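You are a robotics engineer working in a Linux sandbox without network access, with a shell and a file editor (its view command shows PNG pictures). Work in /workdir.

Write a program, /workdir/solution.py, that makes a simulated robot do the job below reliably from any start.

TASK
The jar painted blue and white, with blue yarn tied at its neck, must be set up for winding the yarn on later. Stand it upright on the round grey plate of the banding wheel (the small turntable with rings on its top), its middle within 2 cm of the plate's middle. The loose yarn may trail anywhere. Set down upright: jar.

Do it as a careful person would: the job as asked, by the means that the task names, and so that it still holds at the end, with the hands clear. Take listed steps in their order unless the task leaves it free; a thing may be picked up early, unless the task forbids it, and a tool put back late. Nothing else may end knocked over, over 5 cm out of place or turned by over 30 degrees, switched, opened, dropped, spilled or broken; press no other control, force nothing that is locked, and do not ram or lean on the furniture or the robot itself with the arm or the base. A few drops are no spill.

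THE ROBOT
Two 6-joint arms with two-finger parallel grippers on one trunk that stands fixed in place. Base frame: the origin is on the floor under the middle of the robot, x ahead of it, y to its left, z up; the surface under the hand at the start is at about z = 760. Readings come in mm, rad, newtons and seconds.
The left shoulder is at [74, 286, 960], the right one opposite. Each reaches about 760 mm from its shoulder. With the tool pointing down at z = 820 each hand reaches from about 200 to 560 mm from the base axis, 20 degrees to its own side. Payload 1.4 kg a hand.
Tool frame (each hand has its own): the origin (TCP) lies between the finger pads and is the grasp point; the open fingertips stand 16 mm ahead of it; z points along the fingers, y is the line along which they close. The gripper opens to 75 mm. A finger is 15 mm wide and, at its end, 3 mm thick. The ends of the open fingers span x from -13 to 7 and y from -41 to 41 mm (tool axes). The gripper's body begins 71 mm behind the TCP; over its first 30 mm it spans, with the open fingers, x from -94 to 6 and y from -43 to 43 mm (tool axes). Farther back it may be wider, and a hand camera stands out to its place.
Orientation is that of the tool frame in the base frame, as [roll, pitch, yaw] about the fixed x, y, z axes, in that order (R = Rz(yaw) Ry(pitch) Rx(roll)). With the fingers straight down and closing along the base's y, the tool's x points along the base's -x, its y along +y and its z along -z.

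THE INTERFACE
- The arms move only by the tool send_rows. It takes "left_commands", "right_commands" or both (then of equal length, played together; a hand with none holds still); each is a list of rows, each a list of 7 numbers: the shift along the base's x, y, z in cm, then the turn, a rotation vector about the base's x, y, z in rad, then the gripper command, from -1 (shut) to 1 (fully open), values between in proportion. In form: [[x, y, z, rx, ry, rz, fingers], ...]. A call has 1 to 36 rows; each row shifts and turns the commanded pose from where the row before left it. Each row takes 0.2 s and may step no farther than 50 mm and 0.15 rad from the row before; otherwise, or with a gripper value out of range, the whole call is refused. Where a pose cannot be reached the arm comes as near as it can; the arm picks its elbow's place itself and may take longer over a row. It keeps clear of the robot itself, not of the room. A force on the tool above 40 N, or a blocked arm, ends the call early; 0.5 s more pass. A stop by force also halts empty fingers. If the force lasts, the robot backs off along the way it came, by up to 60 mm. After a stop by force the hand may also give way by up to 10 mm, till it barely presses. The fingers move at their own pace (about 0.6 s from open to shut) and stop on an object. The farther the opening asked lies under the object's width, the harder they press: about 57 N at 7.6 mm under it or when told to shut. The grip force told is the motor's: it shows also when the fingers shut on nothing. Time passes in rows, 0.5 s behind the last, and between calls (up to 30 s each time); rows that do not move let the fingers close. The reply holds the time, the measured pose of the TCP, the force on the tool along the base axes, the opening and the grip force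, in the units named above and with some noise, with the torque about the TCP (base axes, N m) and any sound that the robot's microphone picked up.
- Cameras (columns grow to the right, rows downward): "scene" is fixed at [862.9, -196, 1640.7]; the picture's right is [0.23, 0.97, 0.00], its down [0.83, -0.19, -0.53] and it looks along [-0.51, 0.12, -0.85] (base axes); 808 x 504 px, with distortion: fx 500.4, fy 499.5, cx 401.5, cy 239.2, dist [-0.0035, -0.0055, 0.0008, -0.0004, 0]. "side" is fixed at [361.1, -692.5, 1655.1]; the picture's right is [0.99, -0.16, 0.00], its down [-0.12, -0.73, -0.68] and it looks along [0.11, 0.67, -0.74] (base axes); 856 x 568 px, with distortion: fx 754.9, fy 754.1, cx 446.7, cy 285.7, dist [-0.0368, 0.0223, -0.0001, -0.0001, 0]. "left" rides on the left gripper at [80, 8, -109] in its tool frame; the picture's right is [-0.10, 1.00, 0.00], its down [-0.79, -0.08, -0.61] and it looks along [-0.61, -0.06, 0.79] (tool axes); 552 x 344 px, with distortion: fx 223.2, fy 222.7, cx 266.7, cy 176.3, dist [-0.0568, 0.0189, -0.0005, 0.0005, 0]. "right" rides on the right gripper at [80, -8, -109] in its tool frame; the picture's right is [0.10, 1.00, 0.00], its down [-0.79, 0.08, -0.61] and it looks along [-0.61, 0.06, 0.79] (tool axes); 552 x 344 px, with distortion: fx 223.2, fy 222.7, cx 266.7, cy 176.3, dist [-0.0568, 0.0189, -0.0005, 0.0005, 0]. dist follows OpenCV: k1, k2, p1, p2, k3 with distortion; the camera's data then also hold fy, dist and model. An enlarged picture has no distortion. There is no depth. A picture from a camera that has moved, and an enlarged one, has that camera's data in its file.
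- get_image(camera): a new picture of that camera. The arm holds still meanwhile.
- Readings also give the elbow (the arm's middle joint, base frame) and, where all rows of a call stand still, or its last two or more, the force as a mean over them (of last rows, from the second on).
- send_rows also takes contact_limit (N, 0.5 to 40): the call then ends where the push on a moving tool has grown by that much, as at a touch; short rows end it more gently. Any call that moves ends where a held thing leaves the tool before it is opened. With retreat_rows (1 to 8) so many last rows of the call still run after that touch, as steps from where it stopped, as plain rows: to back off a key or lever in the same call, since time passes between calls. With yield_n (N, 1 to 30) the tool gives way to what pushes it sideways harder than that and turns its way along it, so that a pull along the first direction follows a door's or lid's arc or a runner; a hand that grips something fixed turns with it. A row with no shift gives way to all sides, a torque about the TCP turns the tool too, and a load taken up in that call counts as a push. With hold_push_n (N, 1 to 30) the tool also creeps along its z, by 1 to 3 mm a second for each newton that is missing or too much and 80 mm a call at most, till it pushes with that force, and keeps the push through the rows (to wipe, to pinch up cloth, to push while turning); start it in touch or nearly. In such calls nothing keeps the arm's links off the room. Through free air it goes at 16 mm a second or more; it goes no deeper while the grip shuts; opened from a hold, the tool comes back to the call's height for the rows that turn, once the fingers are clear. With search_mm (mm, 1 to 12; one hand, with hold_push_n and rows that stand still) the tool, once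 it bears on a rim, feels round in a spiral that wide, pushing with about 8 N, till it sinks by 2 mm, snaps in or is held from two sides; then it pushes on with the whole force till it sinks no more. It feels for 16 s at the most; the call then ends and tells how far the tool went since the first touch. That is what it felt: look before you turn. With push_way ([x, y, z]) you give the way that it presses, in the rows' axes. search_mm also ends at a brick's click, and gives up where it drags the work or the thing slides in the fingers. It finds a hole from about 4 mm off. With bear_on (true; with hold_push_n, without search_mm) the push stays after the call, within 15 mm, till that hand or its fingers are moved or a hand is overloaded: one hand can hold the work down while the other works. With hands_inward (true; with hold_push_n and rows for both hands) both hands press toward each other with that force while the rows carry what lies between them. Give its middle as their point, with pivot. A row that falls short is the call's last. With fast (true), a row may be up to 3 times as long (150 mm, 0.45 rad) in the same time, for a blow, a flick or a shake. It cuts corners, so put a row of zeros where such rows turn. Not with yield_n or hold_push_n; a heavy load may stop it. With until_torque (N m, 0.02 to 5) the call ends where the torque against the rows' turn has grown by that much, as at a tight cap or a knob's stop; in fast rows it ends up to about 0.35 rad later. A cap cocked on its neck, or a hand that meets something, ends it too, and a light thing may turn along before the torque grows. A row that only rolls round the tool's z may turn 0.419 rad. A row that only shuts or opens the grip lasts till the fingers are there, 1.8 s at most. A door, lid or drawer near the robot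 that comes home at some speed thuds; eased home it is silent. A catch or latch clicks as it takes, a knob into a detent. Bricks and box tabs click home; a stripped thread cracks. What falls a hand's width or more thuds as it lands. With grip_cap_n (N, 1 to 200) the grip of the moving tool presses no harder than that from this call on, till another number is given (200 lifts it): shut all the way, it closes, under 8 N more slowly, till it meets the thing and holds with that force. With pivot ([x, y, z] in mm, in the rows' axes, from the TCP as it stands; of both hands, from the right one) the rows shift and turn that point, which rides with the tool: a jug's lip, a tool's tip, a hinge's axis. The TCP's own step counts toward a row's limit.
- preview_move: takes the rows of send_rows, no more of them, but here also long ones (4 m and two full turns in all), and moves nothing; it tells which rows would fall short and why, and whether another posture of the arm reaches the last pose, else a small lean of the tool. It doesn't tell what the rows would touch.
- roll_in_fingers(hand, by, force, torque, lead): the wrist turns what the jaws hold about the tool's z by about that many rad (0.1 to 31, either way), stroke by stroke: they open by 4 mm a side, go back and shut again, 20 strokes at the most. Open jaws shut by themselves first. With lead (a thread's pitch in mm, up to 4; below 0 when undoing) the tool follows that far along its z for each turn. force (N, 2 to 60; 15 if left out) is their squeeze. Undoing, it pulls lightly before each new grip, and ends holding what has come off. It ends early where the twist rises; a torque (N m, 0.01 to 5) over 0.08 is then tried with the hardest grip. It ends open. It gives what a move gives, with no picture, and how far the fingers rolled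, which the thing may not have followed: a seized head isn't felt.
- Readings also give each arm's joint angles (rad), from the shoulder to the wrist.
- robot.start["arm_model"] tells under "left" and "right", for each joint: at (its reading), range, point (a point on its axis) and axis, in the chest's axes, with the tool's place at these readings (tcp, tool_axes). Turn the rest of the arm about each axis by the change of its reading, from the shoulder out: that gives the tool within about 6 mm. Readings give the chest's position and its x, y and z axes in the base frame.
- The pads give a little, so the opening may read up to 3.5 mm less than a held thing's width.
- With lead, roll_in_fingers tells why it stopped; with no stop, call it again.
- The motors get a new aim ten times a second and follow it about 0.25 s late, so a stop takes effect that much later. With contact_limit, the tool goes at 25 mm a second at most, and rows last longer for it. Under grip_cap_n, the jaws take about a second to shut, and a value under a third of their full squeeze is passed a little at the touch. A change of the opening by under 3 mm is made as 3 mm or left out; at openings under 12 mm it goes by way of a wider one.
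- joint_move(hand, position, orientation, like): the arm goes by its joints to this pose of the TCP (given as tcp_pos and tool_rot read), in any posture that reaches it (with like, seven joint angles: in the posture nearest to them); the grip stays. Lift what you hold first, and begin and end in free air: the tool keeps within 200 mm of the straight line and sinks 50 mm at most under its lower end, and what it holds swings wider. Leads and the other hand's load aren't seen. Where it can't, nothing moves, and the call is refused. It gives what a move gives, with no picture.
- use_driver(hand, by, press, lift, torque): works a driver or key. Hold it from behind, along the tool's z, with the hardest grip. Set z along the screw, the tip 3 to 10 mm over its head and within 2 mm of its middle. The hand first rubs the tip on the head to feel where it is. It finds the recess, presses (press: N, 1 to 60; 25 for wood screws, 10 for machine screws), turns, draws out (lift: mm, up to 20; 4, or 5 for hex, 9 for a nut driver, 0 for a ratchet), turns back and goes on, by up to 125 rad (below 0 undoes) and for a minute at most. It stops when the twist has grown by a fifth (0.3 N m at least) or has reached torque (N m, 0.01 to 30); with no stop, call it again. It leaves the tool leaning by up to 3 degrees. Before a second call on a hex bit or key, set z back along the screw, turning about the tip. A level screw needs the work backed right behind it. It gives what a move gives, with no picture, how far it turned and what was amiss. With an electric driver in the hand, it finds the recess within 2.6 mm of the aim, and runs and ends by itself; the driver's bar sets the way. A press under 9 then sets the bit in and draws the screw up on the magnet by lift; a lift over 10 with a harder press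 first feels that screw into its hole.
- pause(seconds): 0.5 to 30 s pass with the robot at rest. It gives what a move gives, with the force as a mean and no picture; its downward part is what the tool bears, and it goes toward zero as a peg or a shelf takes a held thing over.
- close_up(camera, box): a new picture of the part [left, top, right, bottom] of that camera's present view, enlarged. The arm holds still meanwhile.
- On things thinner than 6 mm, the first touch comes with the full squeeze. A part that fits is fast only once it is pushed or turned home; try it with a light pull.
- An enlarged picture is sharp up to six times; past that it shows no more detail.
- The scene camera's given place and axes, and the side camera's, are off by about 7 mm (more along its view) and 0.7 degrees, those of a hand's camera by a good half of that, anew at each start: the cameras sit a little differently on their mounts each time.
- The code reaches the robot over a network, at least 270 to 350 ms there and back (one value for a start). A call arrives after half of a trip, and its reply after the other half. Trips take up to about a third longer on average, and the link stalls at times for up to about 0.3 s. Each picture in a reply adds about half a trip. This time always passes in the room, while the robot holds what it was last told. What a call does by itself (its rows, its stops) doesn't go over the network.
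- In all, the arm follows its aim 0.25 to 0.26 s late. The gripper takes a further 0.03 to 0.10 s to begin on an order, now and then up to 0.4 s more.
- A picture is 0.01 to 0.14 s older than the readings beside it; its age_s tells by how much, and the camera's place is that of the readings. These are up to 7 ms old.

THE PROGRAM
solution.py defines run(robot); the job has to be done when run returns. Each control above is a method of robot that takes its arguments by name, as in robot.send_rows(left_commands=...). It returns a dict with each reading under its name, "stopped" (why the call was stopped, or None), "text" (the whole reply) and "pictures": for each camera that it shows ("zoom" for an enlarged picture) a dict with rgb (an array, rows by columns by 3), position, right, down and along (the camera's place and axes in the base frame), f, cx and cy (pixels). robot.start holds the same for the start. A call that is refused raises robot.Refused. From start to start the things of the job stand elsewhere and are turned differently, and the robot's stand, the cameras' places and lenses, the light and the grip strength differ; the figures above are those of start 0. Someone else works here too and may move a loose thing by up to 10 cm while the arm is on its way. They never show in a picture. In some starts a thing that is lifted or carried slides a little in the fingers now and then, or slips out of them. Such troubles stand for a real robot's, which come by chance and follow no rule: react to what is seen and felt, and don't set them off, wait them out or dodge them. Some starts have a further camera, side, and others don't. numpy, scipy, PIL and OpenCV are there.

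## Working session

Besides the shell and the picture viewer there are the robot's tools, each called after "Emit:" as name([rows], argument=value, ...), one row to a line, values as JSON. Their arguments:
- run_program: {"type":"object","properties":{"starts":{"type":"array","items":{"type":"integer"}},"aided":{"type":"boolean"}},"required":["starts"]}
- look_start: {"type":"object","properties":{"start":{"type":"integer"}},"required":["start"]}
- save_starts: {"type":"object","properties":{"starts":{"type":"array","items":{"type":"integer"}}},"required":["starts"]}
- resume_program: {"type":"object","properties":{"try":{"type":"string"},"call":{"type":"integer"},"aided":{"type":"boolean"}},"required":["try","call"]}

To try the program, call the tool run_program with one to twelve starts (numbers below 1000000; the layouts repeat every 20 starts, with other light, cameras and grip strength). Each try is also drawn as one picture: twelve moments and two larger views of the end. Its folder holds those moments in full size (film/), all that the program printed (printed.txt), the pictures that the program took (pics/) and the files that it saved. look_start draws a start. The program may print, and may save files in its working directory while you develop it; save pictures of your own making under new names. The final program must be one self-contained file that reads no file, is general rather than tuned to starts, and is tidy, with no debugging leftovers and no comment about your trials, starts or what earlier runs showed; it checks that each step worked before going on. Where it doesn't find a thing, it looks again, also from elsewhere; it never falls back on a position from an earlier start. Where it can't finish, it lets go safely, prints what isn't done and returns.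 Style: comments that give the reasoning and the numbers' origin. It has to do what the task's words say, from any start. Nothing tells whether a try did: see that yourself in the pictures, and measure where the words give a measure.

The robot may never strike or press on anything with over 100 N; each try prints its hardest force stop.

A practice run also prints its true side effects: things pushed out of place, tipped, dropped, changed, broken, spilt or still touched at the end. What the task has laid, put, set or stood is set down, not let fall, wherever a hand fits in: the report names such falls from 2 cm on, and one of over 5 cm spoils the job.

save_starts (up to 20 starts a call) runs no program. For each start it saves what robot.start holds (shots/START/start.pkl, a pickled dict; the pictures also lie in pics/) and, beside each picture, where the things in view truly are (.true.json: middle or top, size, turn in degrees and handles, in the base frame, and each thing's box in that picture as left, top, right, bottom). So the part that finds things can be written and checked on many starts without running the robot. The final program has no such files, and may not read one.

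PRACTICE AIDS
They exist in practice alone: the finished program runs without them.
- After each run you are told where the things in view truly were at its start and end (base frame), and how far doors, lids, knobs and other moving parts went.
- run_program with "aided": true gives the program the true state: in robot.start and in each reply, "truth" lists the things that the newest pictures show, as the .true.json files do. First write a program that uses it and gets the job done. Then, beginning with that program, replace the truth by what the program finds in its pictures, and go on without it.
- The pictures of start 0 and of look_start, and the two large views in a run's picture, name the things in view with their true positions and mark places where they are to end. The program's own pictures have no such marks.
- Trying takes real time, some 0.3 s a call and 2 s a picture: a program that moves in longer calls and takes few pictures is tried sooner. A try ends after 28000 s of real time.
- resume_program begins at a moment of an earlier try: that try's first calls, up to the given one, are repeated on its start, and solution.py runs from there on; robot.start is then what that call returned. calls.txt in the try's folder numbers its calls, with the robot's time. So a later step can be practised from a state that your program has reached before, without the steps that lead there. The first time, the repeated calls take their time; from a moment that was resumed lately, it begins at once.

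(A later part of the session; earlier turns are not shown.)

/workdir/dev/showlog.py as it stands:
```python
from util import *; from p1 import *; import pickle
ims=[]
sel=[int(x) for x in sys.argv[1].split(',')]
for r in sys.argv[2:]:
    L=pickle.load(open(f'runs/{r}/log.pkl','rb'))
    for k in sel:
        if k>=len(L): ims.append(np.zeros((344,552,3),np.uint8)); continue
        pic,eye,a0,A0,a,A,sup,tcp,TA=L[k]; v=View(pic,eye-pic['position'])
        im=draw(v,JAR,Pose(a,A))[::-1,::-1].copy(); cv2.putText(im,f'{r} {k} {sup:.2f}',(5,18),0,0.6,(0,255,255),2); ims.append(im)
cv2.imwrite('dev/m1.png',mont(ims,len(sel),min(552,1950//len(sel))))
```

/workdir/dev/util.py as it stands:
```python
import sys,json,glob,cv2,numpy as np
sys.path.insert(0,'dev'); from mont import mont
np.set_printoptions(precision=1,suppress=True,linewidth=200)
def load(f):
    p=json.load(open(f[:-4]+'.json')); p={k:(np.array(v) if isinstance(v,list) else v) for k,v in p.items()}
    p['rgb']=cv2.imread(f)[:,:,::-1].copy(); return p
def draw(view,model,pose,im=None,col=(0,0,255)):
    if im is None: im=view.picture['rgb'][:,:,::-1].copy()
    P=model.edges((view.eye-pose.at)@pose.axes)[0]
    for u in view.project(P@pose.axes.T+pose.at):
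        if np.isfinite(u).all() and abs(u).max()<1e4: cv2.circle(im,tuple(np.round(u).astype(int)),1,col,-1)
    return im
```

Emit:
run_program(starts=[1,5,6,2,17,9], aided=true)

```text
start 1: the program ran to its end; ended at 242 s after 148 calls; force stops 0; side effects: none; picture: runs/017_start1/film.png
truly, at the start (base frame, mm): leaf-patterned jar middle [763.0, -89.0, 827.0], turned 55.0 degrees; banding wheel top [516.0, 191.0, 820.0], turned -135.0 degrees; glue gun switch middle [326.0, -508.0, 854.0], slid to 0.0 (shut 0.0, open 13.0); hot-melt rod in the glue gun middle [355.0, -558.0, 856.0], slid to 0.0 (shut 0.0, open 46.0); glue gun middle [323.0, -504.0, 808.0], turned 120.0 degrees; glue gun trigger middle [328.0, -511.0, 793.0], turned to -0.0 degrees (shut 0.0, open 22.0); wooden star middle [214.0, -379.0, 762.0], turned -110.0 degrees; pearl flower middle [339.0, -361.0, 762.0], turned 103.0 degrees; wooden heart middle [176.0, -410.0, 762.0], turned -85.0 degrees; wooden heart middle [247.0, -339.0, 762.0], turned -135.0 degrees; pearl flower middle [325.0, -347.0, 762.0], turned 18.0 degrees; pearl flower middle [310.0, -333.0, 762.0], turned -67.0 degrees; pearl flower middle [351.0, -349.0, 762.0], turned 86.0 degrees; glitter foam strip middle [390.0, -418.0, 761.0], turned -132.0 degrees; pearl flower middle [337.0, -334.0, 762.0], turned 1.0 degrees; pearl flower middle [323.0, -320.0, 762.0], turned -84.0 degrees
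truly, at the end (base frame, mm): leaf-patterned jar middle [519.0, 186.0, 887.0], turned 46.0 degrees; banding wheel top [516.0, 191.0, 820.0], turned -130.0 degrees; glue gun switch middle [326.0, -508.0, 854.0], slid to 0.0 (shut 0.0, open 13.0); hot-melt rod in the glue gun middle [355.0, -558.0, 856.0], slid to 0.0 (shut 0.0, open 46.0); glue gun middle [323.0, -504.0, 808.0], turned 120.0 degrees; glue gun trigger middle [328.0, -511.0, 793.0], turned to -0.0 degrees (shut 0.0, open 22.0); wooden heart middle [176.0, -410.0, 762.0], turned -85.0 degrees; wooden star middle [214.0, -379.0, 762.0], turned -110.0 degrees; wooden star middle [145.0, -450.0, 762.0], turned -60.0 degrees; wooden heart middle [247.0, -339.0, 762.0], turned -135.0 degrees; pearl flower middle [339.0, -361.0, 762.0], turned 103.0 degrees; pearl flower middle [325.0, -347.0, 762.0], turned 18.0 degrees; pearl flower middle [310.0, -333.0, 762.0], turned -67.0 degrees; glitter foam strip middle [390.0, -418.0, 761.0], turned -132.0 degrees; pearl flower middle [351.0, -349.0, 762.0], turned 86.0 degrees; pearl flower middle [337.0, -334.0, 762.0], turned 1.0 degrees
truly, parts that move: glue gun switch slides from 0 (shut) to 13 (open) mm: 0 at the start, 0 to 0 on the way, 0 at the end; hot-melt rod in the glue gun slides from 0 (shut) to 46 (open) mm: 0 at the start, 0 to 0 on the way, 0 at the end; glue gun trigger turns from 0 (shut) to 22 (open) degrees: -0 at the start, -0 to -0 on the way, -0 at the end; yellow tea light button slides from 0 (shut) to 2 (open) mm: -0 at the start, -0 to -0 on the way, -0 at the end; white tea light button slides from 0 (shut) to 2 (open) mm: -0 at the start, -0 to -0 on the way, -0 at the end; pink tea light button slides from 0 (shut) to 2 (open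) mm: -0 at the start, -0 to -0 on the way, -0 at the end; banding wheel head turns from 0 (shut) to 360 (open) degrees: -0 at the start, -0 to 6.2 on the way, 5.4 at the end
SETBACK the right arm stopped: stopped in row 10 (right hand): the held thing left the tool; the commanded pose is now the measured one 125.9 43
   TEXT ['right hand out of reach, approached as far as the arm can: row 5 (row 5: the arm is stretched; short by 6.0 mm and 0.0 rad)']
done 4.5

start 5: the program ran to its end; ended at 14 s after 8 calls; force stops 0; side effects: none; picture: runs/017_start5/film.png
truly, at the start (base frame, mm): leaf-patterned jar middle [539.0, -59.0, 827.0], turned 77.0 degrees; banding wheel top [445.0, 50.0, 820.0], turned -135.0 degrees; banding wheel head middle [445.0, 50.0, 814.0], turned to -0.0 degrees (shut 0.0, open 360.0); banding wheel middle [445.0, 50.0, 781.0], turned -135.0 degrees; pearl flower middle [291.0, -424.0, 762.0], turned -135.0 degrees; pearl flower middle [278.0, -436.0, 762.0], turned -118.0 degrees; pearl flower middle [305.0, -438.0, 762.0], turned -50.0 degrees; pearl flower middle [292.0, -450.0, 762.0], turned -33.0 degrees; pearl flower middle [265.0, -449.0, 762.0], turned -101.0 degrees; pearl flower middle [319.0, -452.0, 762.0], turned 35.0 degrees; length of yarn middle [621.0, -199.0, 767.0]; pearl flower middle [279.0, -463.0, 762.0], turned -16.0 degrees; pearl flower middle [306.0, -465.0, 762.0], turned 52.0 degrees; pearl flower middle [253.0, -462.0, 762.0], turned -84.0 degrees; backing card middle [279.0, -463.0, 760.0], turned -135.0 degrees; pearl flower middle [294.0, -477.0, 762.0], turned 69.0 degrees
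truly, at the end (base frame, mm): leaf-patterned jar middle [539.0, -59.0, 827.0], turned 77.0 degrees; banding wheel top [445.0, 50.0, 820.0], turned -135.0 degrees; banding wheel head middle [445.0, 50.0, 814.0], turned to -0.0 degrees (shut 0.0, open 360.0); banding wheel middle [445.0, 50.0, 781.0], turned -135.0 degrees; glue gun switch middle [255.0, -650.0, 854.0], slid to 0.0 (shut 0.0, open 13.0); pearl flower middle [253.0, -462.0, 762.0], turned -84.0 degrees; pearl flower middle [240.0, -474.0, 762.0], turned -67.0 degrees; pearl flower middle [267.0, -476.0, 762.0], turned 1.0 degrees; pearl flower middle [254.0, -489.0, 762.0], turned 18.0 degrees; pearl flower middle [265.0, -449.0, 762.0], turned -101.0 degrees; pearl flower middle [279.0, -463.0, 762.0], turned -16.0 degrees; pearl flower middle [281.0, -490.0, 762.0], turned 86.0 degrees; pearl flower middle [268.0, -503.0, 762.0], turned 103.0 degrees; pearl flower middle [278.0, -436.0, 762.0], turned -118.0 degrees; backing card middle [279.0, -463.0, 760.0], turned -135.0 degrees; pearl flower middle [294.0, -477.0, 762.0], turned 69.0 degrees
truly, parts that move: banding wheel head turns from 0 (shut) to 360 (open) degrees: -0 at the start, -0 to -0 on the way, -0 at the end; glue gun switch slides from 0 (shut) to 13 (open) mm: 0 at the start, 0 to 0 on the way, 0 at the end
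Traceback (most recent call last):
  File "solution.py", line 1026, in run
    try: _run(Spy(robot))
         ~~~~^^^^^^^^^^^^
  File "solution.py", line 986, in run
    Job(robot).run()
    ~~~~~~~~~~~~~~^^
  File "solution.py", line 981, in run
    self.move_jar(jar, plate)
    ~~~~~~~~~~~~~^^^^^^^^^^^^
  File "solution.py", line 954, in move_jar
    plan, place, toward = plan_turn([hand], jar, plate)
    ^^^^^^^^^^^^^^^^^^^
TypeError: cannot unpack non-iterable NoneType object

start 6: the program ran to its end; ended at 247 s after 162 calls; force stops 0; side effects: none; picture: runs/017_start6/film.png
truly, at the start (base frame, mm): leaf-patterned jar middle [672.0, 13.0, 827.0], turned 16.0 degrees; banding wheel top [481.0, 85.0, 820.0], turned -135.0 degrees; banding wheel head middle [481.0, 85.0, 814.0], turned to -0.0 degrees (shut 0.0, open 360.0); banding wheel middle [481.0, 85.0, 781.0], turned -135.0 degrees; pearl flower middle [326.0, -388.0, 762.0], turned -135.0 degrees; pearl flower middle [313.0, -401.0, 762.0], turned -118.0 degrees; length of yarn middle [572.0, -56.0, 768.0]; pearl flower middle [340.0, -402.0, 762.0], turned -50.0 degrees; pearl flower middle [301.0, -414.0, 762.0], turned -101.0 degrees; pearl flower middle [327.0, -415.0, 762.0], turned -33.0 degrees; pearl flower middle [288.0, -426.0, 762.0], turned -84.0 degrees; pearl flower middle [354.0, -416.0, 762.0], turned 35.0 degrees; pearl flower middle [315.0, -428.0, 762.0], turned -16.0 degrees; backing card middle [315.0, -428.0, 760.0], turned -135.0 degrees; pearl flower middle [275.0, -439.0, 762.0], turned -67.0 degrees; pearl flower middle [342.0, -429.0, 762.0], turned 52.0 degrees
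truly, at the end (base frame, mm): leaf-patterned jar middle [484.0, 85.0, 887.0], turned 34.0 degrees; banding wheel top [481.0, 85.0, 820.0], turned -133.0 degrees; glue gun switch middle [291.0, -614.0, 854.0], slid to 0.0 (shut 0.0, open 13.0); glue gun middle [288.0, -610.0, 808.0], turned 120.0 degrees; hot-melt rod in the glue gun middle [319.0, -664.0, 856.0], slid to 0.0 (shut 0.0, open 46.0); wooden heart middle [212.0, -445.0, 762.0], turned -135.0 degrees; pearl flower middle [275.0, -439.0, 762.0], turned -67.0 degrees; pearl flower middle [289.0, -453.0, 762.0], turned 18.0 degrees; pearl flower middle [303.0, -467.0, 762.0], turned 103.0 degrees; pearl flower middle [288.0, -426.0, 762.0], turned -84.0 degrees; wooden star middle [179.0, -485.0, 762.0], turned -110.0 degrees; pearl flower middle [302.0, -441.0, 762.0], turned 1.0 degrees; pearl flower middle [301.0, -414.0, 762.0], turned -101.0 degrees; pearl flower middle [315.0, -428.0, 762.0], turned -16.0 degrees; glue gun trigger middle [292.0, -617.0, 793.0], turned to -0.0 degrees (shut 0.0, open 22.0); backing card middle [315.0, -428.0, 760.0], turned -135.0 degrees
truly, parts that move: banding wheel head turns from 0 (shut) to 360 (open) degrees: -0 at the start, -0 to 3.1 on the way, 1.5 at the end; glue gun switch slides from 0 (shut) to 13 (open) mm: 0 at the start, 0 to 0 on the way, 0 at the end; hot-melt rod in the glue gun slides from 0 (shut) to 46 (open) mm: 0 at the start, 0 to 0 on the way, 0 at the end; glue gun trigger turns from 0 (shut) to 22 (open) degrees: -0 at the start, -0 to -0 on the way, -0 at the end
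SETBACK the fingers did not get to their place on the jar 32.5 None
   TEXT ['right hand out of reach, approached as far as the arm can: row 6 (row 6: the arm is stretched; short by 7.0 mm and 0.0 rad)']
   TEXT ['right hand out of reach, approached as far as the arm can: row 1 (row 1: the arm is stretched; short by 9.0 mm and 0.0 rad)']
   TEXT ['right hand out of reach, approached as far as the arm can: row 4 (row 4: the arm is stretched; short by 8.0 mm and 0.017 rad)']
SETBACK the jar has slid in the fingers 97.9 36
done 2.0

start 2: the program ran to its end; ended at 156 s after 101 calls; force stops 0; side effects: none; picture: runs/017_start2/film.png
truly, at the start (base frame, mm): leaf-patterned jar middle [764.0, 189.0, 827.0], turned 7.0 degrees; banding wheel top [587.0, -120.0, 820.0], turned -45.0 degrees; square glass jar middle [332.0, 467.0, 822.0], turned -45.0 degrees; paint brush middle [287.0, 564.0, 765.0], turned 43.0 degrees; paint brush middle [263.0, 597.0, 765.0], turned 45.0 degrees; paint brush middle [237.0, 631.0, 765.0], turned 47.0 degrees; rinsing glass middle [449.0, 583.0, 815.0], turned -45.0 degrees; banding wheel head middle [587.0, -120.0, 814.0], turned to -0.0 degrees (shut 0.0, open 360.0); wooden plaque middle [385.0, 725.0, 766.0], turned -41.0 degrees; banding wheel middle [587.0, -120.0, 781.0], turned -45.0 degrees; square glass jar middle [594.0, 559.0, 822.0], turned -45.0 degrees; old label middle [620.0, 533.0, 809.0], turned 45.0 degrees; brush pot middle [447.0, 800.0, 807.0], turned -45.0 degrees
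truly, at the end (base frame, mm): leaf-patterned jar middle [583.0, -129.0, 888.0], turned -44.0 degrees; banding wheel top [587.0, -120.0, 820.0], turned -47.0 degrees; square glass jar middle [332.0, 467.0, 822.0], turned -45.0 degrees; paint brush middle [287.0, 564.0, 765.0], turned 43.0 degrees; paint brush middle [263.0, 597.0, 765.0], turned 45.0 degrees; paint brush middle [237.0, 631.0, 765.0], turned 47.0 degrees; rinsing glass middle [449.0, 583.0, 815.0], turned -45.0 degrees; wooden plaque middle [385.0, 725.0, 766.0], turned -41.0 degrees; square glass jar middle [594.0, 559.0, 822.0], turned -45.0 degrees; old label middle [620.0, 533.0, 809.0], turned 45.0 degrees; brush pot middle [447.0, 800.0, 807.0], turned -45.0 degrees
truly, parts that move: banding wheel head turns from 0 (shut) to 360 (open) degrees: -0 at the start, -1.9 to 4.8 on the way, -1.9 at the end; white tea light button slides from 0 (shut) to 2 (open) mm: -0 at the start, -0 to -0 on the way, -0 at the end; pink tea light button slides from 0 (shut) to 2 (open) mm: -0 at the start, -0 to -0 on the way, -0 at the end; yellow tea light button slides from 0 (shut) to 2 (open) mm: -0 at the start, -0 to -0 on the way, -0 at the end
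   TEXT ['left hand out of reach, approached as far as the arm can: row 3 (row 3: the arm is stretched; short by 6.0 mm and 0.017 rad)']
   TEXT ['left hand out of reach, approached as far as the arm can: row 3 (row 3: the arm is stretched; short by 5.0 mm and 0.0 rad)']
   TEXT ['left hand out of reach, approached as far as the arm can: row 3 (row 3: the arm is stretched; short by 5.0 mm and 0.017 rad)']
SETBACK the fingers did not get to their place on the jar 43.2 None
   TEXT ['left hand out of reach, approached as far as the arm can: row 4 (row 4: the arm is stretched; short by 12.0 mm and 0.0 rad)']
   TEXT ['left hand out of reach, approached as far as the arm can: row 7 (row 7: the arm is stretched; short by 8.0 mm and 0.0 rad)']
done 5.9

start 17: the program ran to its end; ended at 54 s after 32 calls; force stops 0; side effects: jar tipped; pearl card was pushed out of place; foam was pushed out of place; jar was dropped, not set down; leaf-patterned jar was let fall 16 cm into its place; picture: runs/017_start17/film.png
truly, at the start (base frame, mm): leaf-patterned jar middle [622.0, -119.0, 827.0], turned 149.0 degrees; banding wheel top [410.0, 14.0, 820.0], turned -135.0 degrees; banding wheel head middle [410.0, 14.0, 814.0], turned to -0.0 degrees (shut 0.0, open 360.0); banding wheel middle [410.0, 14.0, 781.0], turned -135.0 degrees; pearl flower middle [255.0, -459.0, 762.0], turned -135.0 degrees; pearl flower middle [269.0, -473.0, 762.0], turned -50.0 degrees; pearl flower middle [243.0, -472.0, 762.0], turned -118.0 degrees; pearl flower middle [257.0, -486.0, 762.0], turned -33.0 degrees; pearl flower middle [284.0, -487.0, 762.0], turned 35.0 degrees; pearl flower middle [230.0, -484.0, 762.0], turned -101.0 degrees; pearl flower middle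 [271.0, -500.0, 762.0], turned 52.0 degrees; pearl flower middle [244.0, -498.0, 762.0], turned -16.0 degrees; backing card middle [244.0, -498.0, 760.0], turned -135.0 degrees; pearl flower middle [258.0, -513.0, 762.0], turned 69.0 degrees; pearl flower middle [231.0, -511.0, 762.0], turned 1.0 degrees; pearl flower middle [204.0, -510.0, 762.0], turned -67.0 degrees
truly, at the end (base frame, mm): leaf-patterned jar middle [311.0, -352.0, 801.0], turned -148.0 degrees; banding wheel top [410.0, 14.0, 820.0], turned -135.0 degrees; pearl flower middle [271.0, -523.0, 762.0], turned -148.0 degrees; pearl flower middle [255.0, -532.0, 762.0], turned -131.0 degrees; pearl flower middle [240.0, -542.0, 762.0], turned -114.0 degrees; pearl flower middle [281.0, -540.0, 762.0], turned -63.0 degrees; glue gun switch middle [220.0, -685.0, 854.0], slid to 0.0 (shut 0.0, open 13.0); pearl flower middle [266.0, -549.0, 762.0], turned -46.0 degrees; pearl flower middle [225.0, -551.0, 762.0], turned -97.0 degrees; pearl flower middle [251.0, -559.0, 762.0], turned -29.0 degrees; pearl flower middle [292.0, -557.0, 762.0], turned 22.0 degrees; backing card middle [251.0, -559.0, 760.0], turned -148.0 degrees; pearl flower middle [276.0, -566.0, 762.0], turned 39.0 degrees; pearl flower middle [235.0, -568.0, 762.0], turned -12.0 degrees; pearl flower middle [209.0, -560.0, 762.0], turned -80.0 degrees; pearl flower middle [261.0, -576.0, 762.0], turned 56.0 degrees
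truly, parts that move: banding wheel head turns from 0 (shut) to 360 (open) degrees: -0 at the start, -0 to -0 on the way, -0 at the end; yellow tea light button slides from 0 (shut) to 2 (open) mm: -0 at the start, -0 to -0 on the way, -0 at the end; pink tea light button slides from 0 (shut) to 2 (open) mm: -0 at the start, -0 to -0 on the way, -0 at the end; glue gun switch slides from 0 (shut) to 13 (open) mm: 0 at the start, 0 to 0 on the way, 0 at the end
SETBACK the fingers did not get to their place on the jar 35.1 None
not found

start 9: the program ran to its end; ended at 164 s after 113 calls; force stops 0; side effects: none; picture: runs/017_start9/film.png
truly, at the start (base frame, mm): leaf-patterned jar middle [622.0, -56.0, 827.0], turned -149.0 degrees; banding wheel top [445.0, 49.0, 820.0], turned -135.0 degrees; glue gun switch middle [255.0, -650.0, 854.0], slid to 0.0 (shut 0.0, open 13.0); pearl flower middle [252.0, -462.0, 762.0], turned -84.0 degrees; pearl flower middle [267.0, -476.0, 762.0], turned 1.0 degrees; pearl flower middle [265.0, -449.0, 762.0], turned -101.0 degrees; pearl flower middle [279.0, -463.0, 762.0], turned -16.0 degrees; pearl flower middle [240.0, -474.0, 762.0], turned -67.0 degrees; pearl flower middle [254.0, -489.0, 762.0], turned 18.0 degrees; pearl flower middle [278.0, -436.0, 762.0], turned -118.0 degrees; pearl flower middle [281.0, -490.0, 762.0], turned 86.0 degrees; pearl flower middle [292.0, -450.0, 762.0], turned -33.0 degrees; pearl flower middle [293.0, -477.0, 762.0], turned 69.0 degrees; backing card middle [279.0, -463.0, 760.0], turned -135.0 degrees; pearl flower middle [268.0, -503.0, 762.0], turned 103.0 degrees; pearl flower middle [306.0, -465.0, 762.0], turned 52.0 degrees
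truly, at the end (base frame, mm): leaf-patterned jar middle [438.0, 52.0, 888.0], turned -130.0 degrees; banding wheel top [445.0, 49.0, 820.0], turned -125.0 degrees; glue gun switch middle [255.0, -650.0, 854.0], slid to 0.0 (shut 0.0, open 13.0); pearl flower middle [240.0, -474.0, 762.0], turned -67.0 degrees; pearl flower middle [252.0, -462.0, 762.0], turned -84.0 degrees; pearl flower middle [254.0, -489.0, 762.0], turned 18.0 degrees; pearl flower middle [267.0, -476.0, 762.0], turned 1.0 degrees; pearl flower middle [265.0, -449.0, 762.0], turned -101.0 degrees; pearl flower middle [279.0, -463.0, 762.0], turned -16.0 degrees; pearl flower middle [268.0, -503.0, 762.0], turned 103.0 degrees; pearl flower middle [281.0, -490.0, 762.0], turned 86.0 degrees; backing card middle [279.0, -463.0, 760.0], turned -135.0 degrees; pearl flower middle [278.0, -436.0, 762.0], turned -118.0 degrees; pearl flower middle [293.0, -477.0, 762.0], turned 69.0 degrees; pearl flower middle [292.0, -450.0, 762.0], turned -33.0 degrees; pearl flower middle [306.0, -465.0, 762.0], turned 52.0 degrees
truly, parts that move: glue gun switch slides from 0 (shut) to 13 (open) mm: 0 at the start, 0 to 0 on the way, 0 at the end; banding wheel head turns from 0 (shut) to 360 (open) degrees: -0 at the start, -3.8 to 10.4 on the way, 10.4 at the end; white tea light button slides from 0 (shut) to 2 (open) mm: -0 at the start, -0 to -0 on the way, -0 at the end
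SETBACK the right arm stopped: stopped in row 5 (right hand): the held thing left the tool; the commanded pose is now the measured one 51.6 59
done 5.2
```

View /workdir/runs/017_start17/film.png

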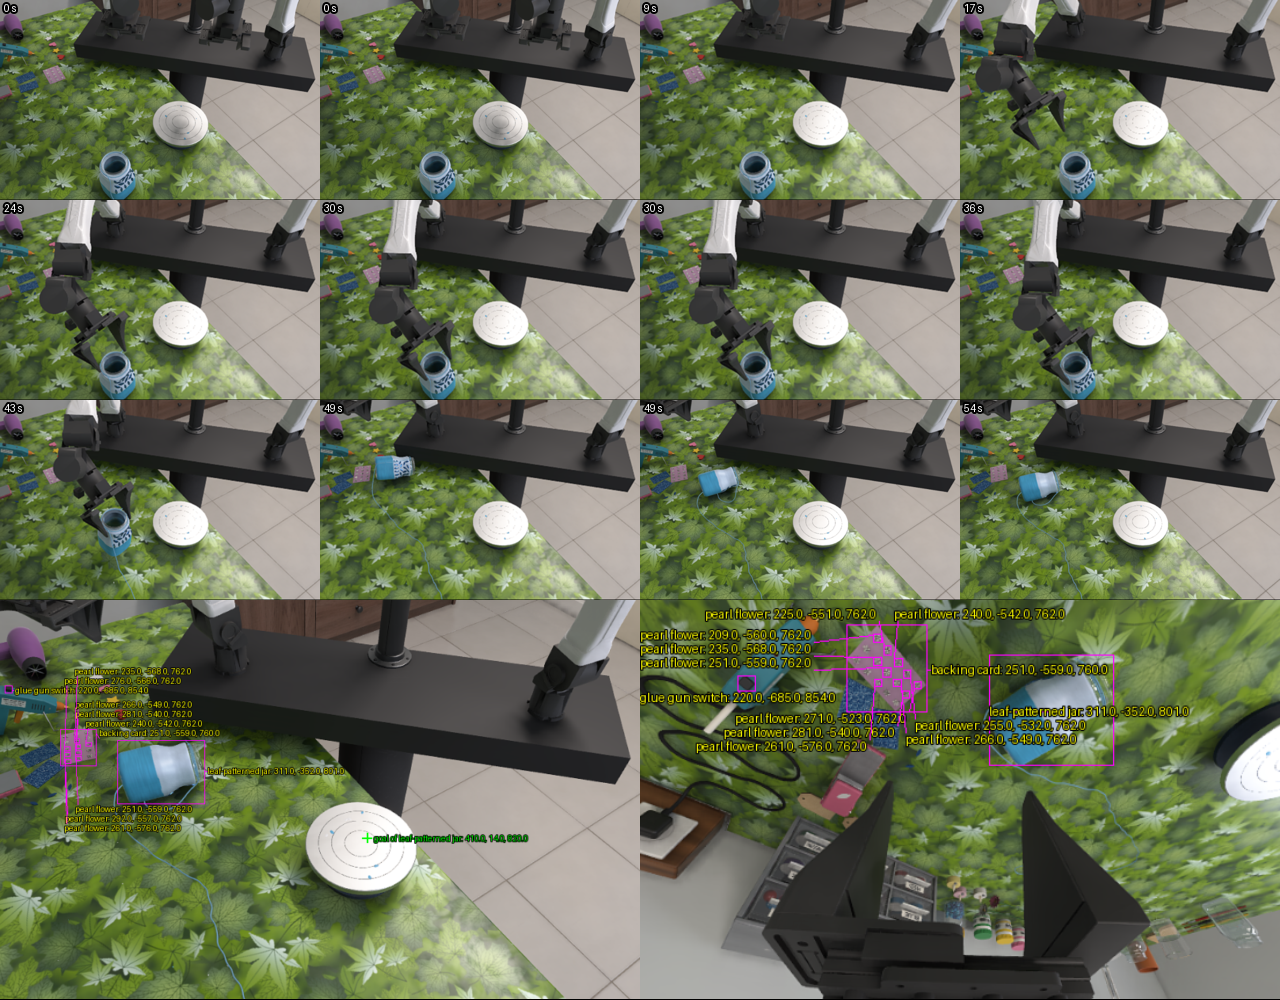

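```bash
cd /workdir; cut -c1-170 runs/017_start17/trace.txt; echo; cut -c1-170 runs/017_start5/trace.txt | head -8;  echo; cut -c1-170 runs/017_start2/trace.txt | sed -n 1,200p
```

```text
  0.0 plate scene <[417.1   4.  814.2] t[-0.6  0.5] s0.95> <[416.1   4.5 812.1] t[-0.5  0.6] s0.91> T[622.0, -119.0] 760.0 0
  0.0 plate side <[416.7   2.5 822.1] t[-0.3  0.1] s0.85> <[417.2   1.6 822.7] t[-0.1  0.3] s0.87> T[622.0, -119.0] 760.0 0
  0.0 survey <[ 628.4 -131.6  754.8] t[-0.5  0.7] s0.77> <[416.1   4.5 812.1] t[-0.5  0.6] s0.91> 
  0.0 survey <[ 629.6 -130.8  758. ] t[-0.4  0.3] s0.66> <[417.2   1.6 822.7] t[-0.1  0.3] s0.87> 
 12.0 far <[ 621.  -122.9  751.2] t[ 1.8 -0.4] s0.77> [ 3.9 -5.6  5.9] 0.8 T[622.0, -119.0] 760.0 0
 12.0 plan right 55.0 39.2 
 17.3 approach 90 <[ 618.2 -118.4  753.7] t[ 2.5 -1.2] s0.72> [-92.8  -2.4  49.1] yaw 0 T[622.0, -119.0] 760.0 0
 20.9 approach 45 <[ 616.1 -114.3  754.4] t[ 2.6 -1.2] s0.71> [-49.3  -4.   44.8] yaw 0 T[622.0, -119.0] 760.0 0
 23.8 approach 18 <[ 615.8 -114.4  754.7] t[ 2.6 -1.1] s0.67> [-17.5  -0.3  35.1] yaw 1 T[622.0, -119.0] 760.0 0
 26.2 approach 3 <[ 615.6 -114.2  755.4] t[ 2.6 -1. ] s0.55> [-2.8 -2.1 28.9] yaw 2 T[622.0, -119.0] 760.0 0
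 28.6 sink [ 0.9 -1.8 25.4] T[622.0, -119.0] 760.0 0
 30.2 sink [ 0.2 -0.1 16.4] T[622.0, -119.0] 760.0 0
 31.8 sink [ 0.5  0.2 10. ] T[622.0, -119.0] 760.0 0
 33.5 sink [2.8 0.4 8.1] T[622.0, -119.0] 760.0 0
 35.1 sink [ 0.2 -0.7 -6.6] T[622.0, -119.0] 760.0 0
SETBACK the fingers did not get to their place on the jar 35.1 None
 48.9 plate scene <[417.6   4.1 814.8] t[-0.6  0.5] s0.96> <[416.7   4.5 813. ] t[-0.6  0.6] s0.95> T[328.0, -332.0] 745.0 96
 48.9 plate side <[416.8   1.7 823.1] t[-0.2  0.1] s0.95> <[417.2   2.  822.3] t[-0.3  0.2] s0.98> T[311.0, -352.0] 760.0 89
 48.9 survey <[342.6  21.7 813.4] t[-0.4  1.1] s0.12> <[416.7   4.5 813. ] t[-0.6  0.6] s0.95> T[311.0, -352.0] 760.0 89
 48.9 survey <[455.8 -63.  822.5] t[4.  1.5] s0.10> <[417.2   2.  822.3] t[-0.3  0.2] s0.98> 
not found

  0.0 plate scene <[445.9  49.1 826.4] t[ 0.5 -0.2] s0.90> <[446.7  49.3 826.7] t[ 0.2 -0.2] s0.94> T[539.0, -59.0] 760.0 0
  0.0 plate side <[444.3  53.4 823.7] t[-0.3 -0. ] s0.58> <[443.   53.7 826.2] t[-0.1  0. ] s0.58> T[539.0, -59.0] 760.0 0
  0.0 survey <[539.1 -58.8 760.5] t[-0.1 -0.4] s0.65> <[446.7  49.3 826.7] t[ 0.2 -0.2] s0.94> 
  0.0 survey <[536.8 -56.  760.5] t[ 0.4 -0.4] s0.73> <[443.   53.7 826.2] t[-0.1  0. ] s0.58> 
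 12.1 far <[528.4 -50.6 743.3] t[ 3.7 -2.1] s0.85> [-4.1  0.   1.8] 0.8 T[539.0, -59.0] 760.0 0
Traceback (most recent call last):
  File "solution.py", line 1026, in run
    try: _run(Spy(robot))

  0.0 plate scene <[ 592.2 -114.6  828.3] t[0.2 0.6] s0.25> <[ 592.8 -113.9  828.6] t[-0.3  0.2] s0.96> T[764.0, 189.0] 760.0 0
  0.0 plate side <[ 578.9 -114.   830.1] t[ 0.4 -0.5] s0.95> <[ 579.8 -114.6  831.3] t[ 0.2 -0.5] s0.90> T[764.0, 189.0] 760.0 0
  0.0 survey <[771.9 191.8 761. ] t[-0.4 -0.1] s0.68> <[ 592.8 -113.9  828.6] t[-0.3  0.2] s0.96> 
  0.0 survey <[752.8 200.6 763.4] t[ 0.7 -0.4] s0.75> <[ 579.8 -114.6  831.3] t[ 0.2 -0.5] s0.90> 
 13.5 far <[749.3 195.3 737.7] t[ 4.8 -0.3] s0.74> [ 3.  -2.1 -1.3] 0.8 T[764.0, 189.0] 760.0 0
 13.5 plan left 65.0 17.6 
 18.0 approach 90 <[760.2 191.1 740.9] t[4.7 0.4] s0.70> [-101.     4.7   50. ] yaw 1 T[764.0, 189.0] 760.0 0
 21.9 approach 45 <[761.1 192.8 744.2] t[ 4.7 -0.2] s0.65> [-45.1  -4.   44.4] yaw 2 T[764.0, 189.0] 760.0 0
 24.6 approach 18 <[751.9 194.5 743.2] t[ 4.5 -0.7] s0.46> [-4.7 -3.3 63.9] yaw 2 T[764.0, 189.0] 760.0 0
   TEXT ['left hand out of reach, approached as far as the arm can: row 3 (row 3: the arm is stretched; short by 6.0 mm and 0.017 rad)']
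 26.7 approach 3 <[745.1 196.6 716.4] t[ 5.1 -1.1] s0.62> [-8.1  0.2 25.9] yaw 0 T[764.0, 189.0] 760.0 0
 29.6 sink [ 6.8 -5.4 79.9] T[764.0, 189.0] 760.0 0
 33.4 sink [-3.1  2.6 60.2] T[761.0, 190.0] 760.0 0
   TEXT ['left hand out of reach, approached as far as the arm can: row 3 (row 3: the arm is stretched; short by 5.0 mm and 0.0 rad)']
 34.8 sink [ 0.   1.2 69.3] T[762.0, 190.0] 760.0 0
   TEXT ['left hand out of reach, approached as far as the arm can: row 3 (row 3: the arm is stretched; short by 5.0 mm and 0.017 rad)']
 36.2 sink [ 0.8  0.3 59.8] T[762.0, 190.0] 760.0 0
 37.9 sink [ 0.9 -0.6 59.7] T[761.0, 190.0] 760.0 0
 39.5 sink [-0.7 -0.  59.2] T[761.0, 189.0] 760.0 0
 41.2 sink [ 2.  -1.5 59.1] T[761.0, 189.0] 760.0 0
 43.2 sink [ 4.  -1.3 80.2] T[765.0, 188.0] 759.0 2
SETBACK the fingers did not get to their place on the jar 43.2 None
   TEXT ['left hand out of reach, approached as far as the arm can: row 4 (row 4: the arm is stretched; short by 12.0 mm and 0.0 rad)']
 56.3 plate scene <[ 592.5 -114.   828.9] t[0.  0.7] s0.25> <[ 592.5 -114.2  828.2] t[-0.3  0.2] s0.96> T[738.0, 196.0] 760.0 0
 56.3 plate side <[ 579.2 -114.2  830.7] t[ 0.4 -0.4] s0.97> <[ 579.9 -114.6  831.4] t[ 0.2 -0.4] s0.88> T[738.0, 196.0] 760.0 0
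 56.3 survey <[745.7 198.9 760.8] t[-0.4 -0.1] s0.70> <[ 592.8 -113.9  828.6] t[-0.3  0.2] s0.96> 
 56.3 survey <[726.7 208.1 762.8] t[ 0.5 -0.5] s0.74> <[ 579.8 -114.6  831.3] t[ 0.2 -0.5] s0.90> 
 64.8 far <[723.  201.4 739.3] t[ 4.7 -0.1] s0.76> [ 2.8 -2.1 -1.5] 0.8 T[738.0, 196.0] 760.0 0
 64.8 plan left 60.0 9.3 
 68.8 approach 90 <[731.8 197.9 740.4] t[4.5 0. ] s0.69> [-93.    1.4  59.4] yaw 1 T[738.0, 196.0] 760.0 0
 72.3 approach 45 <[734.5 199.5 744.2] t[4.4 0.3] s0.74> [-48.3  -3.8  36.7] yaw 2 T[738.0, 196.0] 760.0 0
 75.2 approach 18 <[735.2 198.3 746. ] t[4.4 0.3] s0.69> [-20.    0.7  33.4] yaw 3 T[738.0, 196.0] 760.0 0
 77.5 approach 3 <[733.7 198.  741.4] t[4.4 0.3] s0.60> [-0.8  0.  32.2] yaw 3 T[738.0, 196.0] 760.0 0
 79.7 sink [ 0.3  0.1 26. ] T[738.0, 196.0] 760.0 0
 81.3 sink [ 0.6 -0.2 23.4] T[739.0, 195.0] 760.0 0
 82.9 sink [ 1.7 -0.9 16.5] T[739.0, 195.0] 760.0 0
 84.5 sink [ 3.5 -1.3 15. ] T[739.0, 195.0] 760.0 0
 86.3 sink [-1.9 -0.5 -1.7] T[738.0, 196.0] 760.0 0
 87.9 closed 72.0 <[738.3 199.  746.6] t[4.9 0.5] s0.59> [-6.1 -1.4 -7.5] T[739.0, 197.0] 760.0 0
 87.9 plate scene <[ 592.4 -114.2  828.8] t[0.1 0.7] s0.25> <[ 592.9 -114.   828.7] t[-0.3  0.1] s0.96> T[739.0, 197.0] 760.0 0
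 87.9 way scene <[749.6 202.  767.6] t[-0.5  0.1] s0.62> [-156.7 -315.9   61. ] T[739.0, 197.0] 760.0 0
 87.9 plate side <[ 579.1 -114.1  830.4] t[ 0.5 -0.4] s0.96> <[ 579.8 -114.5  831.2] t[ 0.2 -0.5] s0.88> T[739.0, 197.0] 760.0 0
 87.9 way side <[728.8 203.9 771.3] t[ 0.7 -0.7] s0.64> [-149.  -318.5   60. ] T[739.0, 197.0] 760.0 0
 94.3 carry [ -5.1  -3.5 -10.6] 1.4 72.0 T[737.0, 198.0] 760.0 0
 96.0 carry [ -7.6   0.7 -10.4] 3.0 72.0 T[735.0, 202.0] 760.0 1
 97.6 carry [ -7.6   2.5 -12.7] 2.3 72.0 T[735.0, 204.0] 760.0 1
 99.2 carry [ -9.2   4.5 -10.6] 3.7 72.0 T[733.0, 206.0] 760.0 2
100.8 carry [-4.2  3.5 -6.8] 8.9 72.0 T[736.0, 207.0] 765.0 1
102.4 carry [ 1.5  1.  -1.2] 19.7 72.0 T[740.0, 206.0] 776.0 1
103.6 carry [ 4.6 -0.9  8.6] 36.6 72.0 T[742.0, 205.0] 794.0 2
107.8 carry [-3.1  5.8 -5. ] 23.0 72.0 T[660.0, 32.0] 780.0 0
107.8 plate scene <[ 589.9 -119.   823.5] t[0.5 0.4] s0.18> <[ 591.8 -115.2  826.9] t[-0.1  0.2] s0.83> T[660.0, 32.0] 780.0 0
107.8 way scene <[669.3  39.2 789.6] t[-0.6 -0. ] s0.57> [ -76.5 -153.1   39. ] T[660.0, 32.0] 780.0 0
107.8 plate side <[ 579.1 -114.1  830.5] t[ 0.4 -0.5] s0.96> <[ 579.8 -114.6  831.3] t[ 0.2 -0.5] s0.88> T[660.0, 32.0] 781.0 0
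107.8 way side <[652.2  37.3 792.5] t[ 0.2 -0.7] s0.78> [ -72.4 -151.9   38.8] T[660.0, 32.0] 781.0 0
107.8 look <[658.7  34.1 769.2] t[ 4.9 -0.9] s0.62> [-7.6 -0.8 -7.4] T[660.0, 32.0] 781.0 0
114.5 carry [ 2.5 -3.9 -2.4] 90.6 72.0 T[661.0, 27.0] 847.0 1
114.5 look <[661.4  30.3 837.5] t[ 3.6 -1.4] s0.60> [-6.9 -0.7 -7.7] T[661.0, 27.0] 847.0 1
118.2 carry [ 4.   1.2 21.3] 109.3 71.5 T[580.0, -119.0] 863.0 3
118.2 look <[ 583.4 -110.8  856.7] t[ 1.2 -3.4] s0.60> [-3.3 -0.2 -8.3] T[580.0, -119.0] 863.0 3
118.2 plate scene <[ 591.8 -115.1  828.4] t[0.3 0.4] s0.38> <[ 593.1 -113.7  829.1] t[-0.3  0.1] s0.65> T[580.0, -119.0] 863.0 3
118.2 way scene <[ 589.2 -106.5  876.7] t[-1.3 -2. ] s0.43> [  3.7  -7.4 -48.1] T[580.0, -119.0] 863.0 3
118.2 plate side <[ 578.7 -114.   829.7] t[ 0.3 -0.3] s0.60> <[ 580.4 -114.9  832.5] t[ 0.  -0.3] s0.56> T[580.0, -119.0] 863.0 3
118.2 way side <[ 575.7 -110.   877.9] t[-0.7 -4.2] s0.65> [  4.1  -4.6 -46.6] T[580.0, -119.0] 863.0 3
124.3 carry [1.1 1.3 1.3] 89.3 71.5 T[586.0, -124.0] 841.0 4
126.0 carry [ 0.3  0.9 -0.3] 83.0 71.5 T[585.0, -124.0] 835.0 4
127.7 carry [-0.9 -2.2 -0.4] 76.6 71.5 T[585.0, -127.0] 829.0 4
129.3 carry [-1.7 -0.2 -1.4] 69.2 71.5 T[584.0, -126.0] 821.0 4
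130.9 carry [ 0.5 -1.9  3.5] 66.7 71.5 T[585.0, -128.0] 819.0 4
132.5 carry [ 4.6 -5.1  5.2] 65.9 71.5 T[588.0, -130.0] 819.0 3
134.4 carry [ 7.5 -5.6  5.4] 65.3 71.5 T[590.0, -131.0] 819.0 3
136.4 carry [ 5.3 -4.6  5.6] 64.9 71.5 T[589.0, -131.0] 819.0 3
   TEXT ['left hand out of reach, approached as far as the arm can: row 7 (row 7: the arm is stretched; short by 8.0 mm and 0.0 rad)']
151.3 plate scene <[ 591.5 -116.2  825.4] t[-0.2  0.6] s0.18> <[ 592.5 -114.3  828.2] t[-0.2  0.2] s0.39> T[583.0, -129.0] 820.0 0
151.3 plate side <[ 578.8 -114.1  830. ] t[ 0.2 -0.5] s0.39> <[ 580.6 -115.1  832.9] t[ 0.1 -0.4] s0.42> T[583.0, -129.0] 820.0 0
151.3 survey <[ 591.4 -119.6  826.7] t[-1.4 -0.7] s0.55> <[ 592.8 -113.9  828.6] t[-0.3  0.2] s0.96> T[583.0, -129.0] 820.0 0
151.3 survey <[ 577.4 -122.3  829.9] t[ 0.2 -0.9] s0.51> <[ 579.8 -114.6  831.3] t[ 0.2 -0.5] s0.90> 
done 5.9
```

```bash
cd /workdir; ls runs/017_start17/film runs/017_start17/pics; cat runs/017_start17/calls.txt | cut -c1-220; python - <<'E'
import cv2,glob,numpy as np
fs=sorted(glob.glob('runs/017_start17/film/*.png'))
ims=[cv2.imread(f) for f in fs]; print(ims[0].shape)
h,w=ims[0].shape[:2]
cr=[cv2.resize(im[int(h*.42):h,int(w*.15):int(w*.52)],None,fx=2.0,fy=2.0,interpolation=cv2.INTER_CUBIC) for im in (ims[3],ims[6],ims[7],ims[8])]
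cv2.imwrite('dev/m2.png',np.vstack([np.hstack(cr[:2]),np.hstack(cr[2:])]))
E
python dev/showlog.py "1,2,3,4" 017_start17
```

```text
runs/017_start17/film:
00_0s.png
01_0s.png
02_9s.png
03_17s.png
04_24s.png
05_30s.png
06_30s.png
07_36s.png
08_43s.png
09_49s.png
10_49s.png
11_54s.png

runs/017_start17/pics:
000_left.json
000_left.png
000_right.json
000_right.png
000_scene.json
000_scene.png
000_side.json
000_side.png
001_scene.json
001_scene.png
002_zoom.json
002_zoom.png
003_side.json
003_side.png
004_zoom.json
004_zoom.png
008_right.json
008_right.png
009_zoom.json
009_zoom.png
012_zoom.json
012_zoom.png
014_zoom.json
014_zoom.png
017_zoom.json
017_zoom.png
019_zoom.json
019_zoom.png
034_scene.json
034_scene.png
035_zoom.json
035_zoom.png
036_zoom.json
036_zoom.png
037_side.json
037_side.png
038_zoom.json
038_zoom.png
039_zoom.json
039_zoom.png
1 0.2 s get_image
2 0.9 s close_up
3 1.9 s get_image
4 2.6 s close_up
5 8.7 s send_rows
6 12.0 s send_rows
7 12.3 s get_image
8 13.4 s close_up
9 17.3 s send_rows
10 17.6 s close_up
11 20.9 s send_rows
12 21.2 s close_up
13 23.8 s send_rows
14 24.1 s close_up
15 26.2 s send_rows
16 26.5 s close_up
17 28.6 s send_rows
18 30.2 s send_rows
19 31.8 s send_rows
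20 33.5 s send_rows
21 35.1 s send_rows
22 36.3 s send_rows
23 37.8 s send_rows
24 40.4 s send_rows
25 43.1 s send_rows
26 48.9 s send_rows
27 49.2 s get_image
28 49.8 s close_up
29 50.9 s close_up
30 52.0 s get_image
31 52.6 s close_up
32 53.6 s close_up
(400, 640, 3)
```

View /workdir/dev/m2.png

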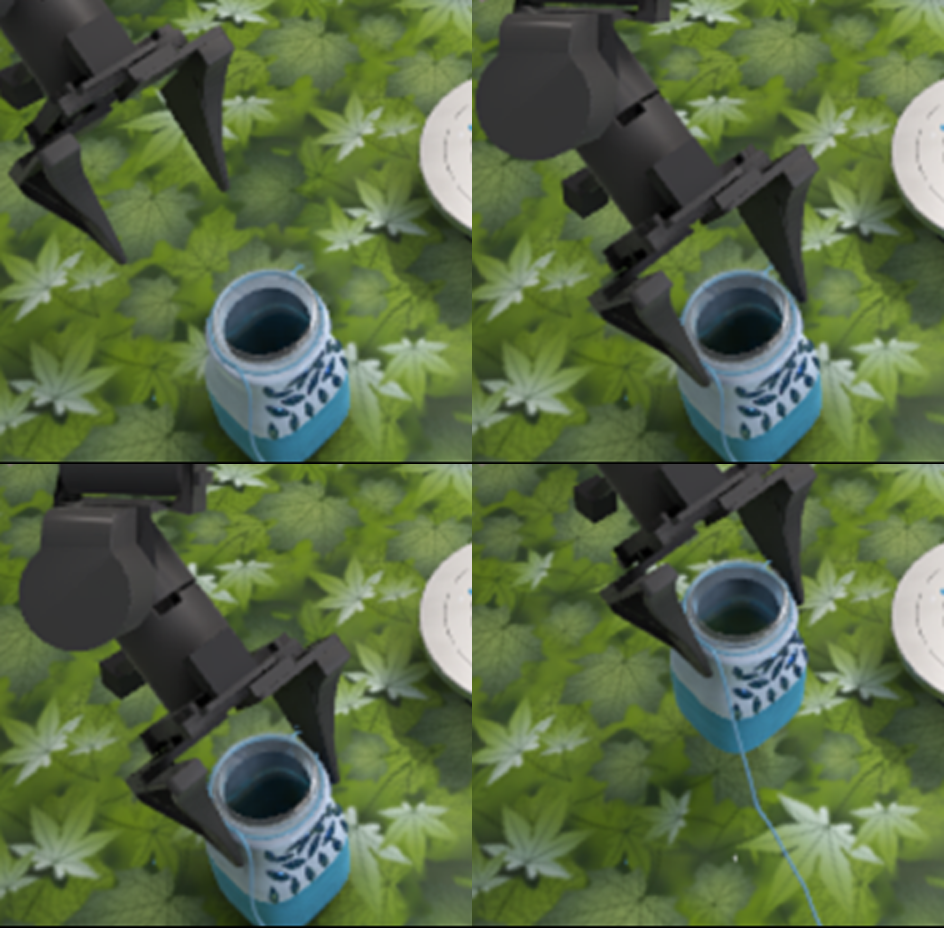

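View /workdir/dev/m1.png

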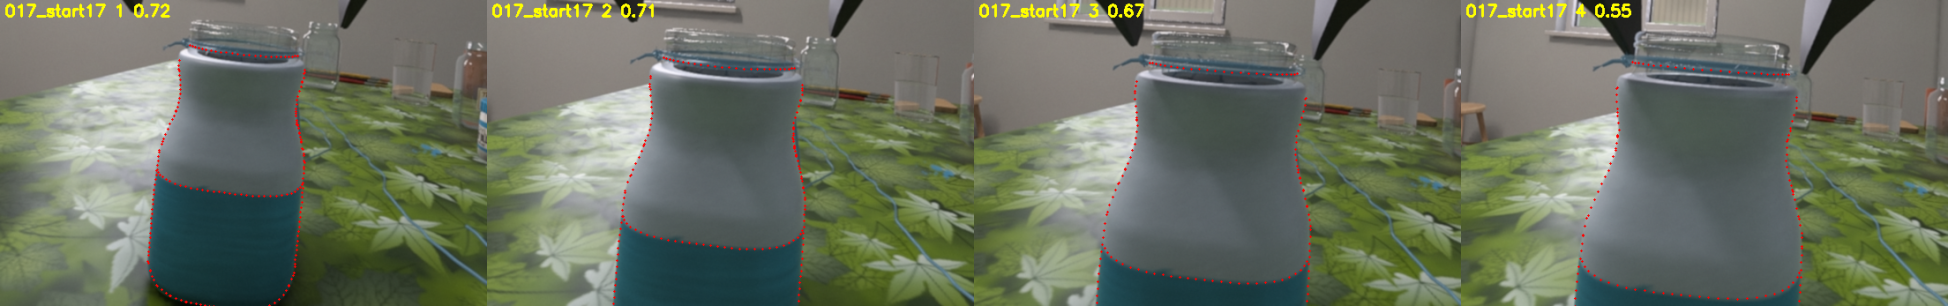

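```bash
cd /workdir; cat > dev/x2.py <<'E'
import numpy as np
np.set_printoptions(precision=1,suppress=True)
def run(robot):
    def rep(tag,r):
        J=[t for t in r.get('truth',[]) if t['name']=='leaf-patterned jar']
        print(tag,np.array(r['right_tcp_pos']),np.array(r['right_tool_rot'])*57.3,r['right_width'],r['right_gripper_force'],r['right_wrist_force'],[(j['centre'],j['yaw'],j['tilt']) for j in J])
    r=robot.send_rows(right_commands=[[0,0,0,0,0,0,1]]*3); rep('still',r)
    robot.close_up(camera='scene',box=[240,330,380,470])
    robot.close_up(camera='right',box=[130,40,420,260])
    v=robot.get_image(camera='side')
    for k in range(6):
        r=robot.send_rows(right_commands=[[0,0,0.5,0,0,0,1]]*2+[[0,0,0,0,0,0,1]]); rep('up',r)
    robot.close_up(camera='scene',box=[240,310,380,450])
    robot.close_up(camera='right',box=[130,40,420,260])
    r=robot.send_rows(right_commands=[[0,0,0,0,0,0,-1]]*3); rep('shut',r)
E
cp dev/x2.py solution.py
```

```text
(no output)
```

Emit:
resume_program(try="runs/017_start17", call=21, aided=true)

```text
start 17: the program ran to its end; ended at 50 s after 13 calls; force stops 0; side effects: jar is still touched; yarn is still touched; picture: runs/018_start17/film.png
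truly, at the start (base frame, mm): leaf-patterned jar middle [622.0, -119.0, 827.0], turned 149.0 degrees; banding wheel top [410.0, 14.0, 820.0], turned -135.0 degrees; banding wheel head middle [410.0, 14.0, 814.0], turned to -0.0 degrees (shut 0.0, open 360.0); banding wheel middle [410.0, 14.0, 781.0], turned -135.0 degrees; pearl flower middle [255.0, -459.0, 762.0], turned -135.0 degrees; pearl flower middle [269.0, -473.0, 762.0], turned -50.0 degrees; pearl flower middle [243.0, -472.0, 762.0], turned -118.0 degrees; pearl flower middle [257.0, -486.0, 762.0], turned -33.0 degrees; pearl flower middle [284.0, -487.0, 762.0], turned 35.0 degrees; pearl flower middle [230.0, -484.0, 762.0], turned -101.0 degrees; pearl flower middle [271.0, -500.0, 762.0], turned 52.0 degrees; pearl flower middle [244.0, -498.0, 762.0], turned -16.0 degrees; backing card middle [244.0, -498.0, 760.0], turned -135.0 degrees; pearl flower middle [258.0, -513.0, 762.0], turned 69.0 degrees; pearl flower middle [231.0, -511.0, 762.0], turned 1.0 degrees; pearl flower middle [204.0, -510.0, 762.0], turned -67.0 degrees
truly, at the end (base frame, mm): leaf-patterned jar middle [609.0, -128.0, 828.0], turned 152.0 degrees; banding wheel top [410.0, 14.0, 820.0], turned -135.0 degrees; length of yarn middle [779.0, -85.0, 767.0]; banding wheel head middle [410.0, 14.0, 814.0], turned to -0.0 degrees (shut 0.0, open 360.0); banding wheel middle [410.0, 14.0, 781.0], turned -135.0 degrees; blue paint pot lid middle [990.0, -78.0, 818.0], turned -125.0 degrees; blue paint pot middle [990.0, -78.0, 790.0], turned -125.0 degrees; cloth daisy middle [935.0, -345.0, 781.0], turned -137.0 degrees; electric tea light middle [831.0, -456.0, 778.0], turned -143.0 degrees; white paint pot lid middle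 [1047.0, -148.0, 818.0], turned -143.0 degrees; white paint pot middle [1047.0, -148.0, 790.0], turned -143.0 degrees; electric tea light middle [764.0, -522.0, 778.0], turned -119.0 degrees
truly, parts that move: banding wheel head turns from 0 (shut) to 360 (open) degrees: -0 at the start, -0 to -0 on the way, -0 at the end
still [ 621.9 -114.9  857.9] [ 175.    54.  -127.6] 75.2 0.0 [-2.2, -0.5, 1.2] [([622.0, -119.0, 827.0], 150.0, 0)]
up [ 620.1 -115.9  856.6] [ 174.6   53.4 -128. ] 75.2 0.0 [-3.0, 0.2, -1.0] [([621.0, -119.0, 827.0], 149.0, 0)]
up [ 617.4 -116.9  858. ] [ 173.5   52.4 -129. ] 75.2 0.0 [-1.5, -0.7, -1.9] [([620.0, -119.0, 827.0], 148.0, 0)]
up [ 614.5 -117.4  860.1] [ 172.6   51.6 -129.7] 75.2 0.0 [1.9, -0.2, -2.7] [([617.0, -120.0, 827.0], 148.0, 0)]
up [ 610.4 -118.8  862.6] [ 171.1   50.4 -130.8] 75.2 0.1 [-0.4, 0.3, -3.8] [([612.0, -121.0, 828.0], 149.0, 0)]
up [ 607.6 -119.6  867.6] [ 170.4   49.7 -131.5] 75.2 0.1 [-0.3, 0.1, -2.6] [([608.0, -125.0, 829.0], 149.0, 2)]
up [ 615.9 -117.9  894.4] [ 173.2   51.8 -129.3] 75.2 0.1 [-2.9, 0.2, -1.8] [([607.0, -126.0, 827.0], 152.0, 0)]
shut [ 615.3 -117.2  895.5] [ 173.1   51.7 -129.1] 61.6 53.4 [0.9, -0.5, 0.3] [([609.0, -128.0, 828.0], 152.0, 0)]
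```

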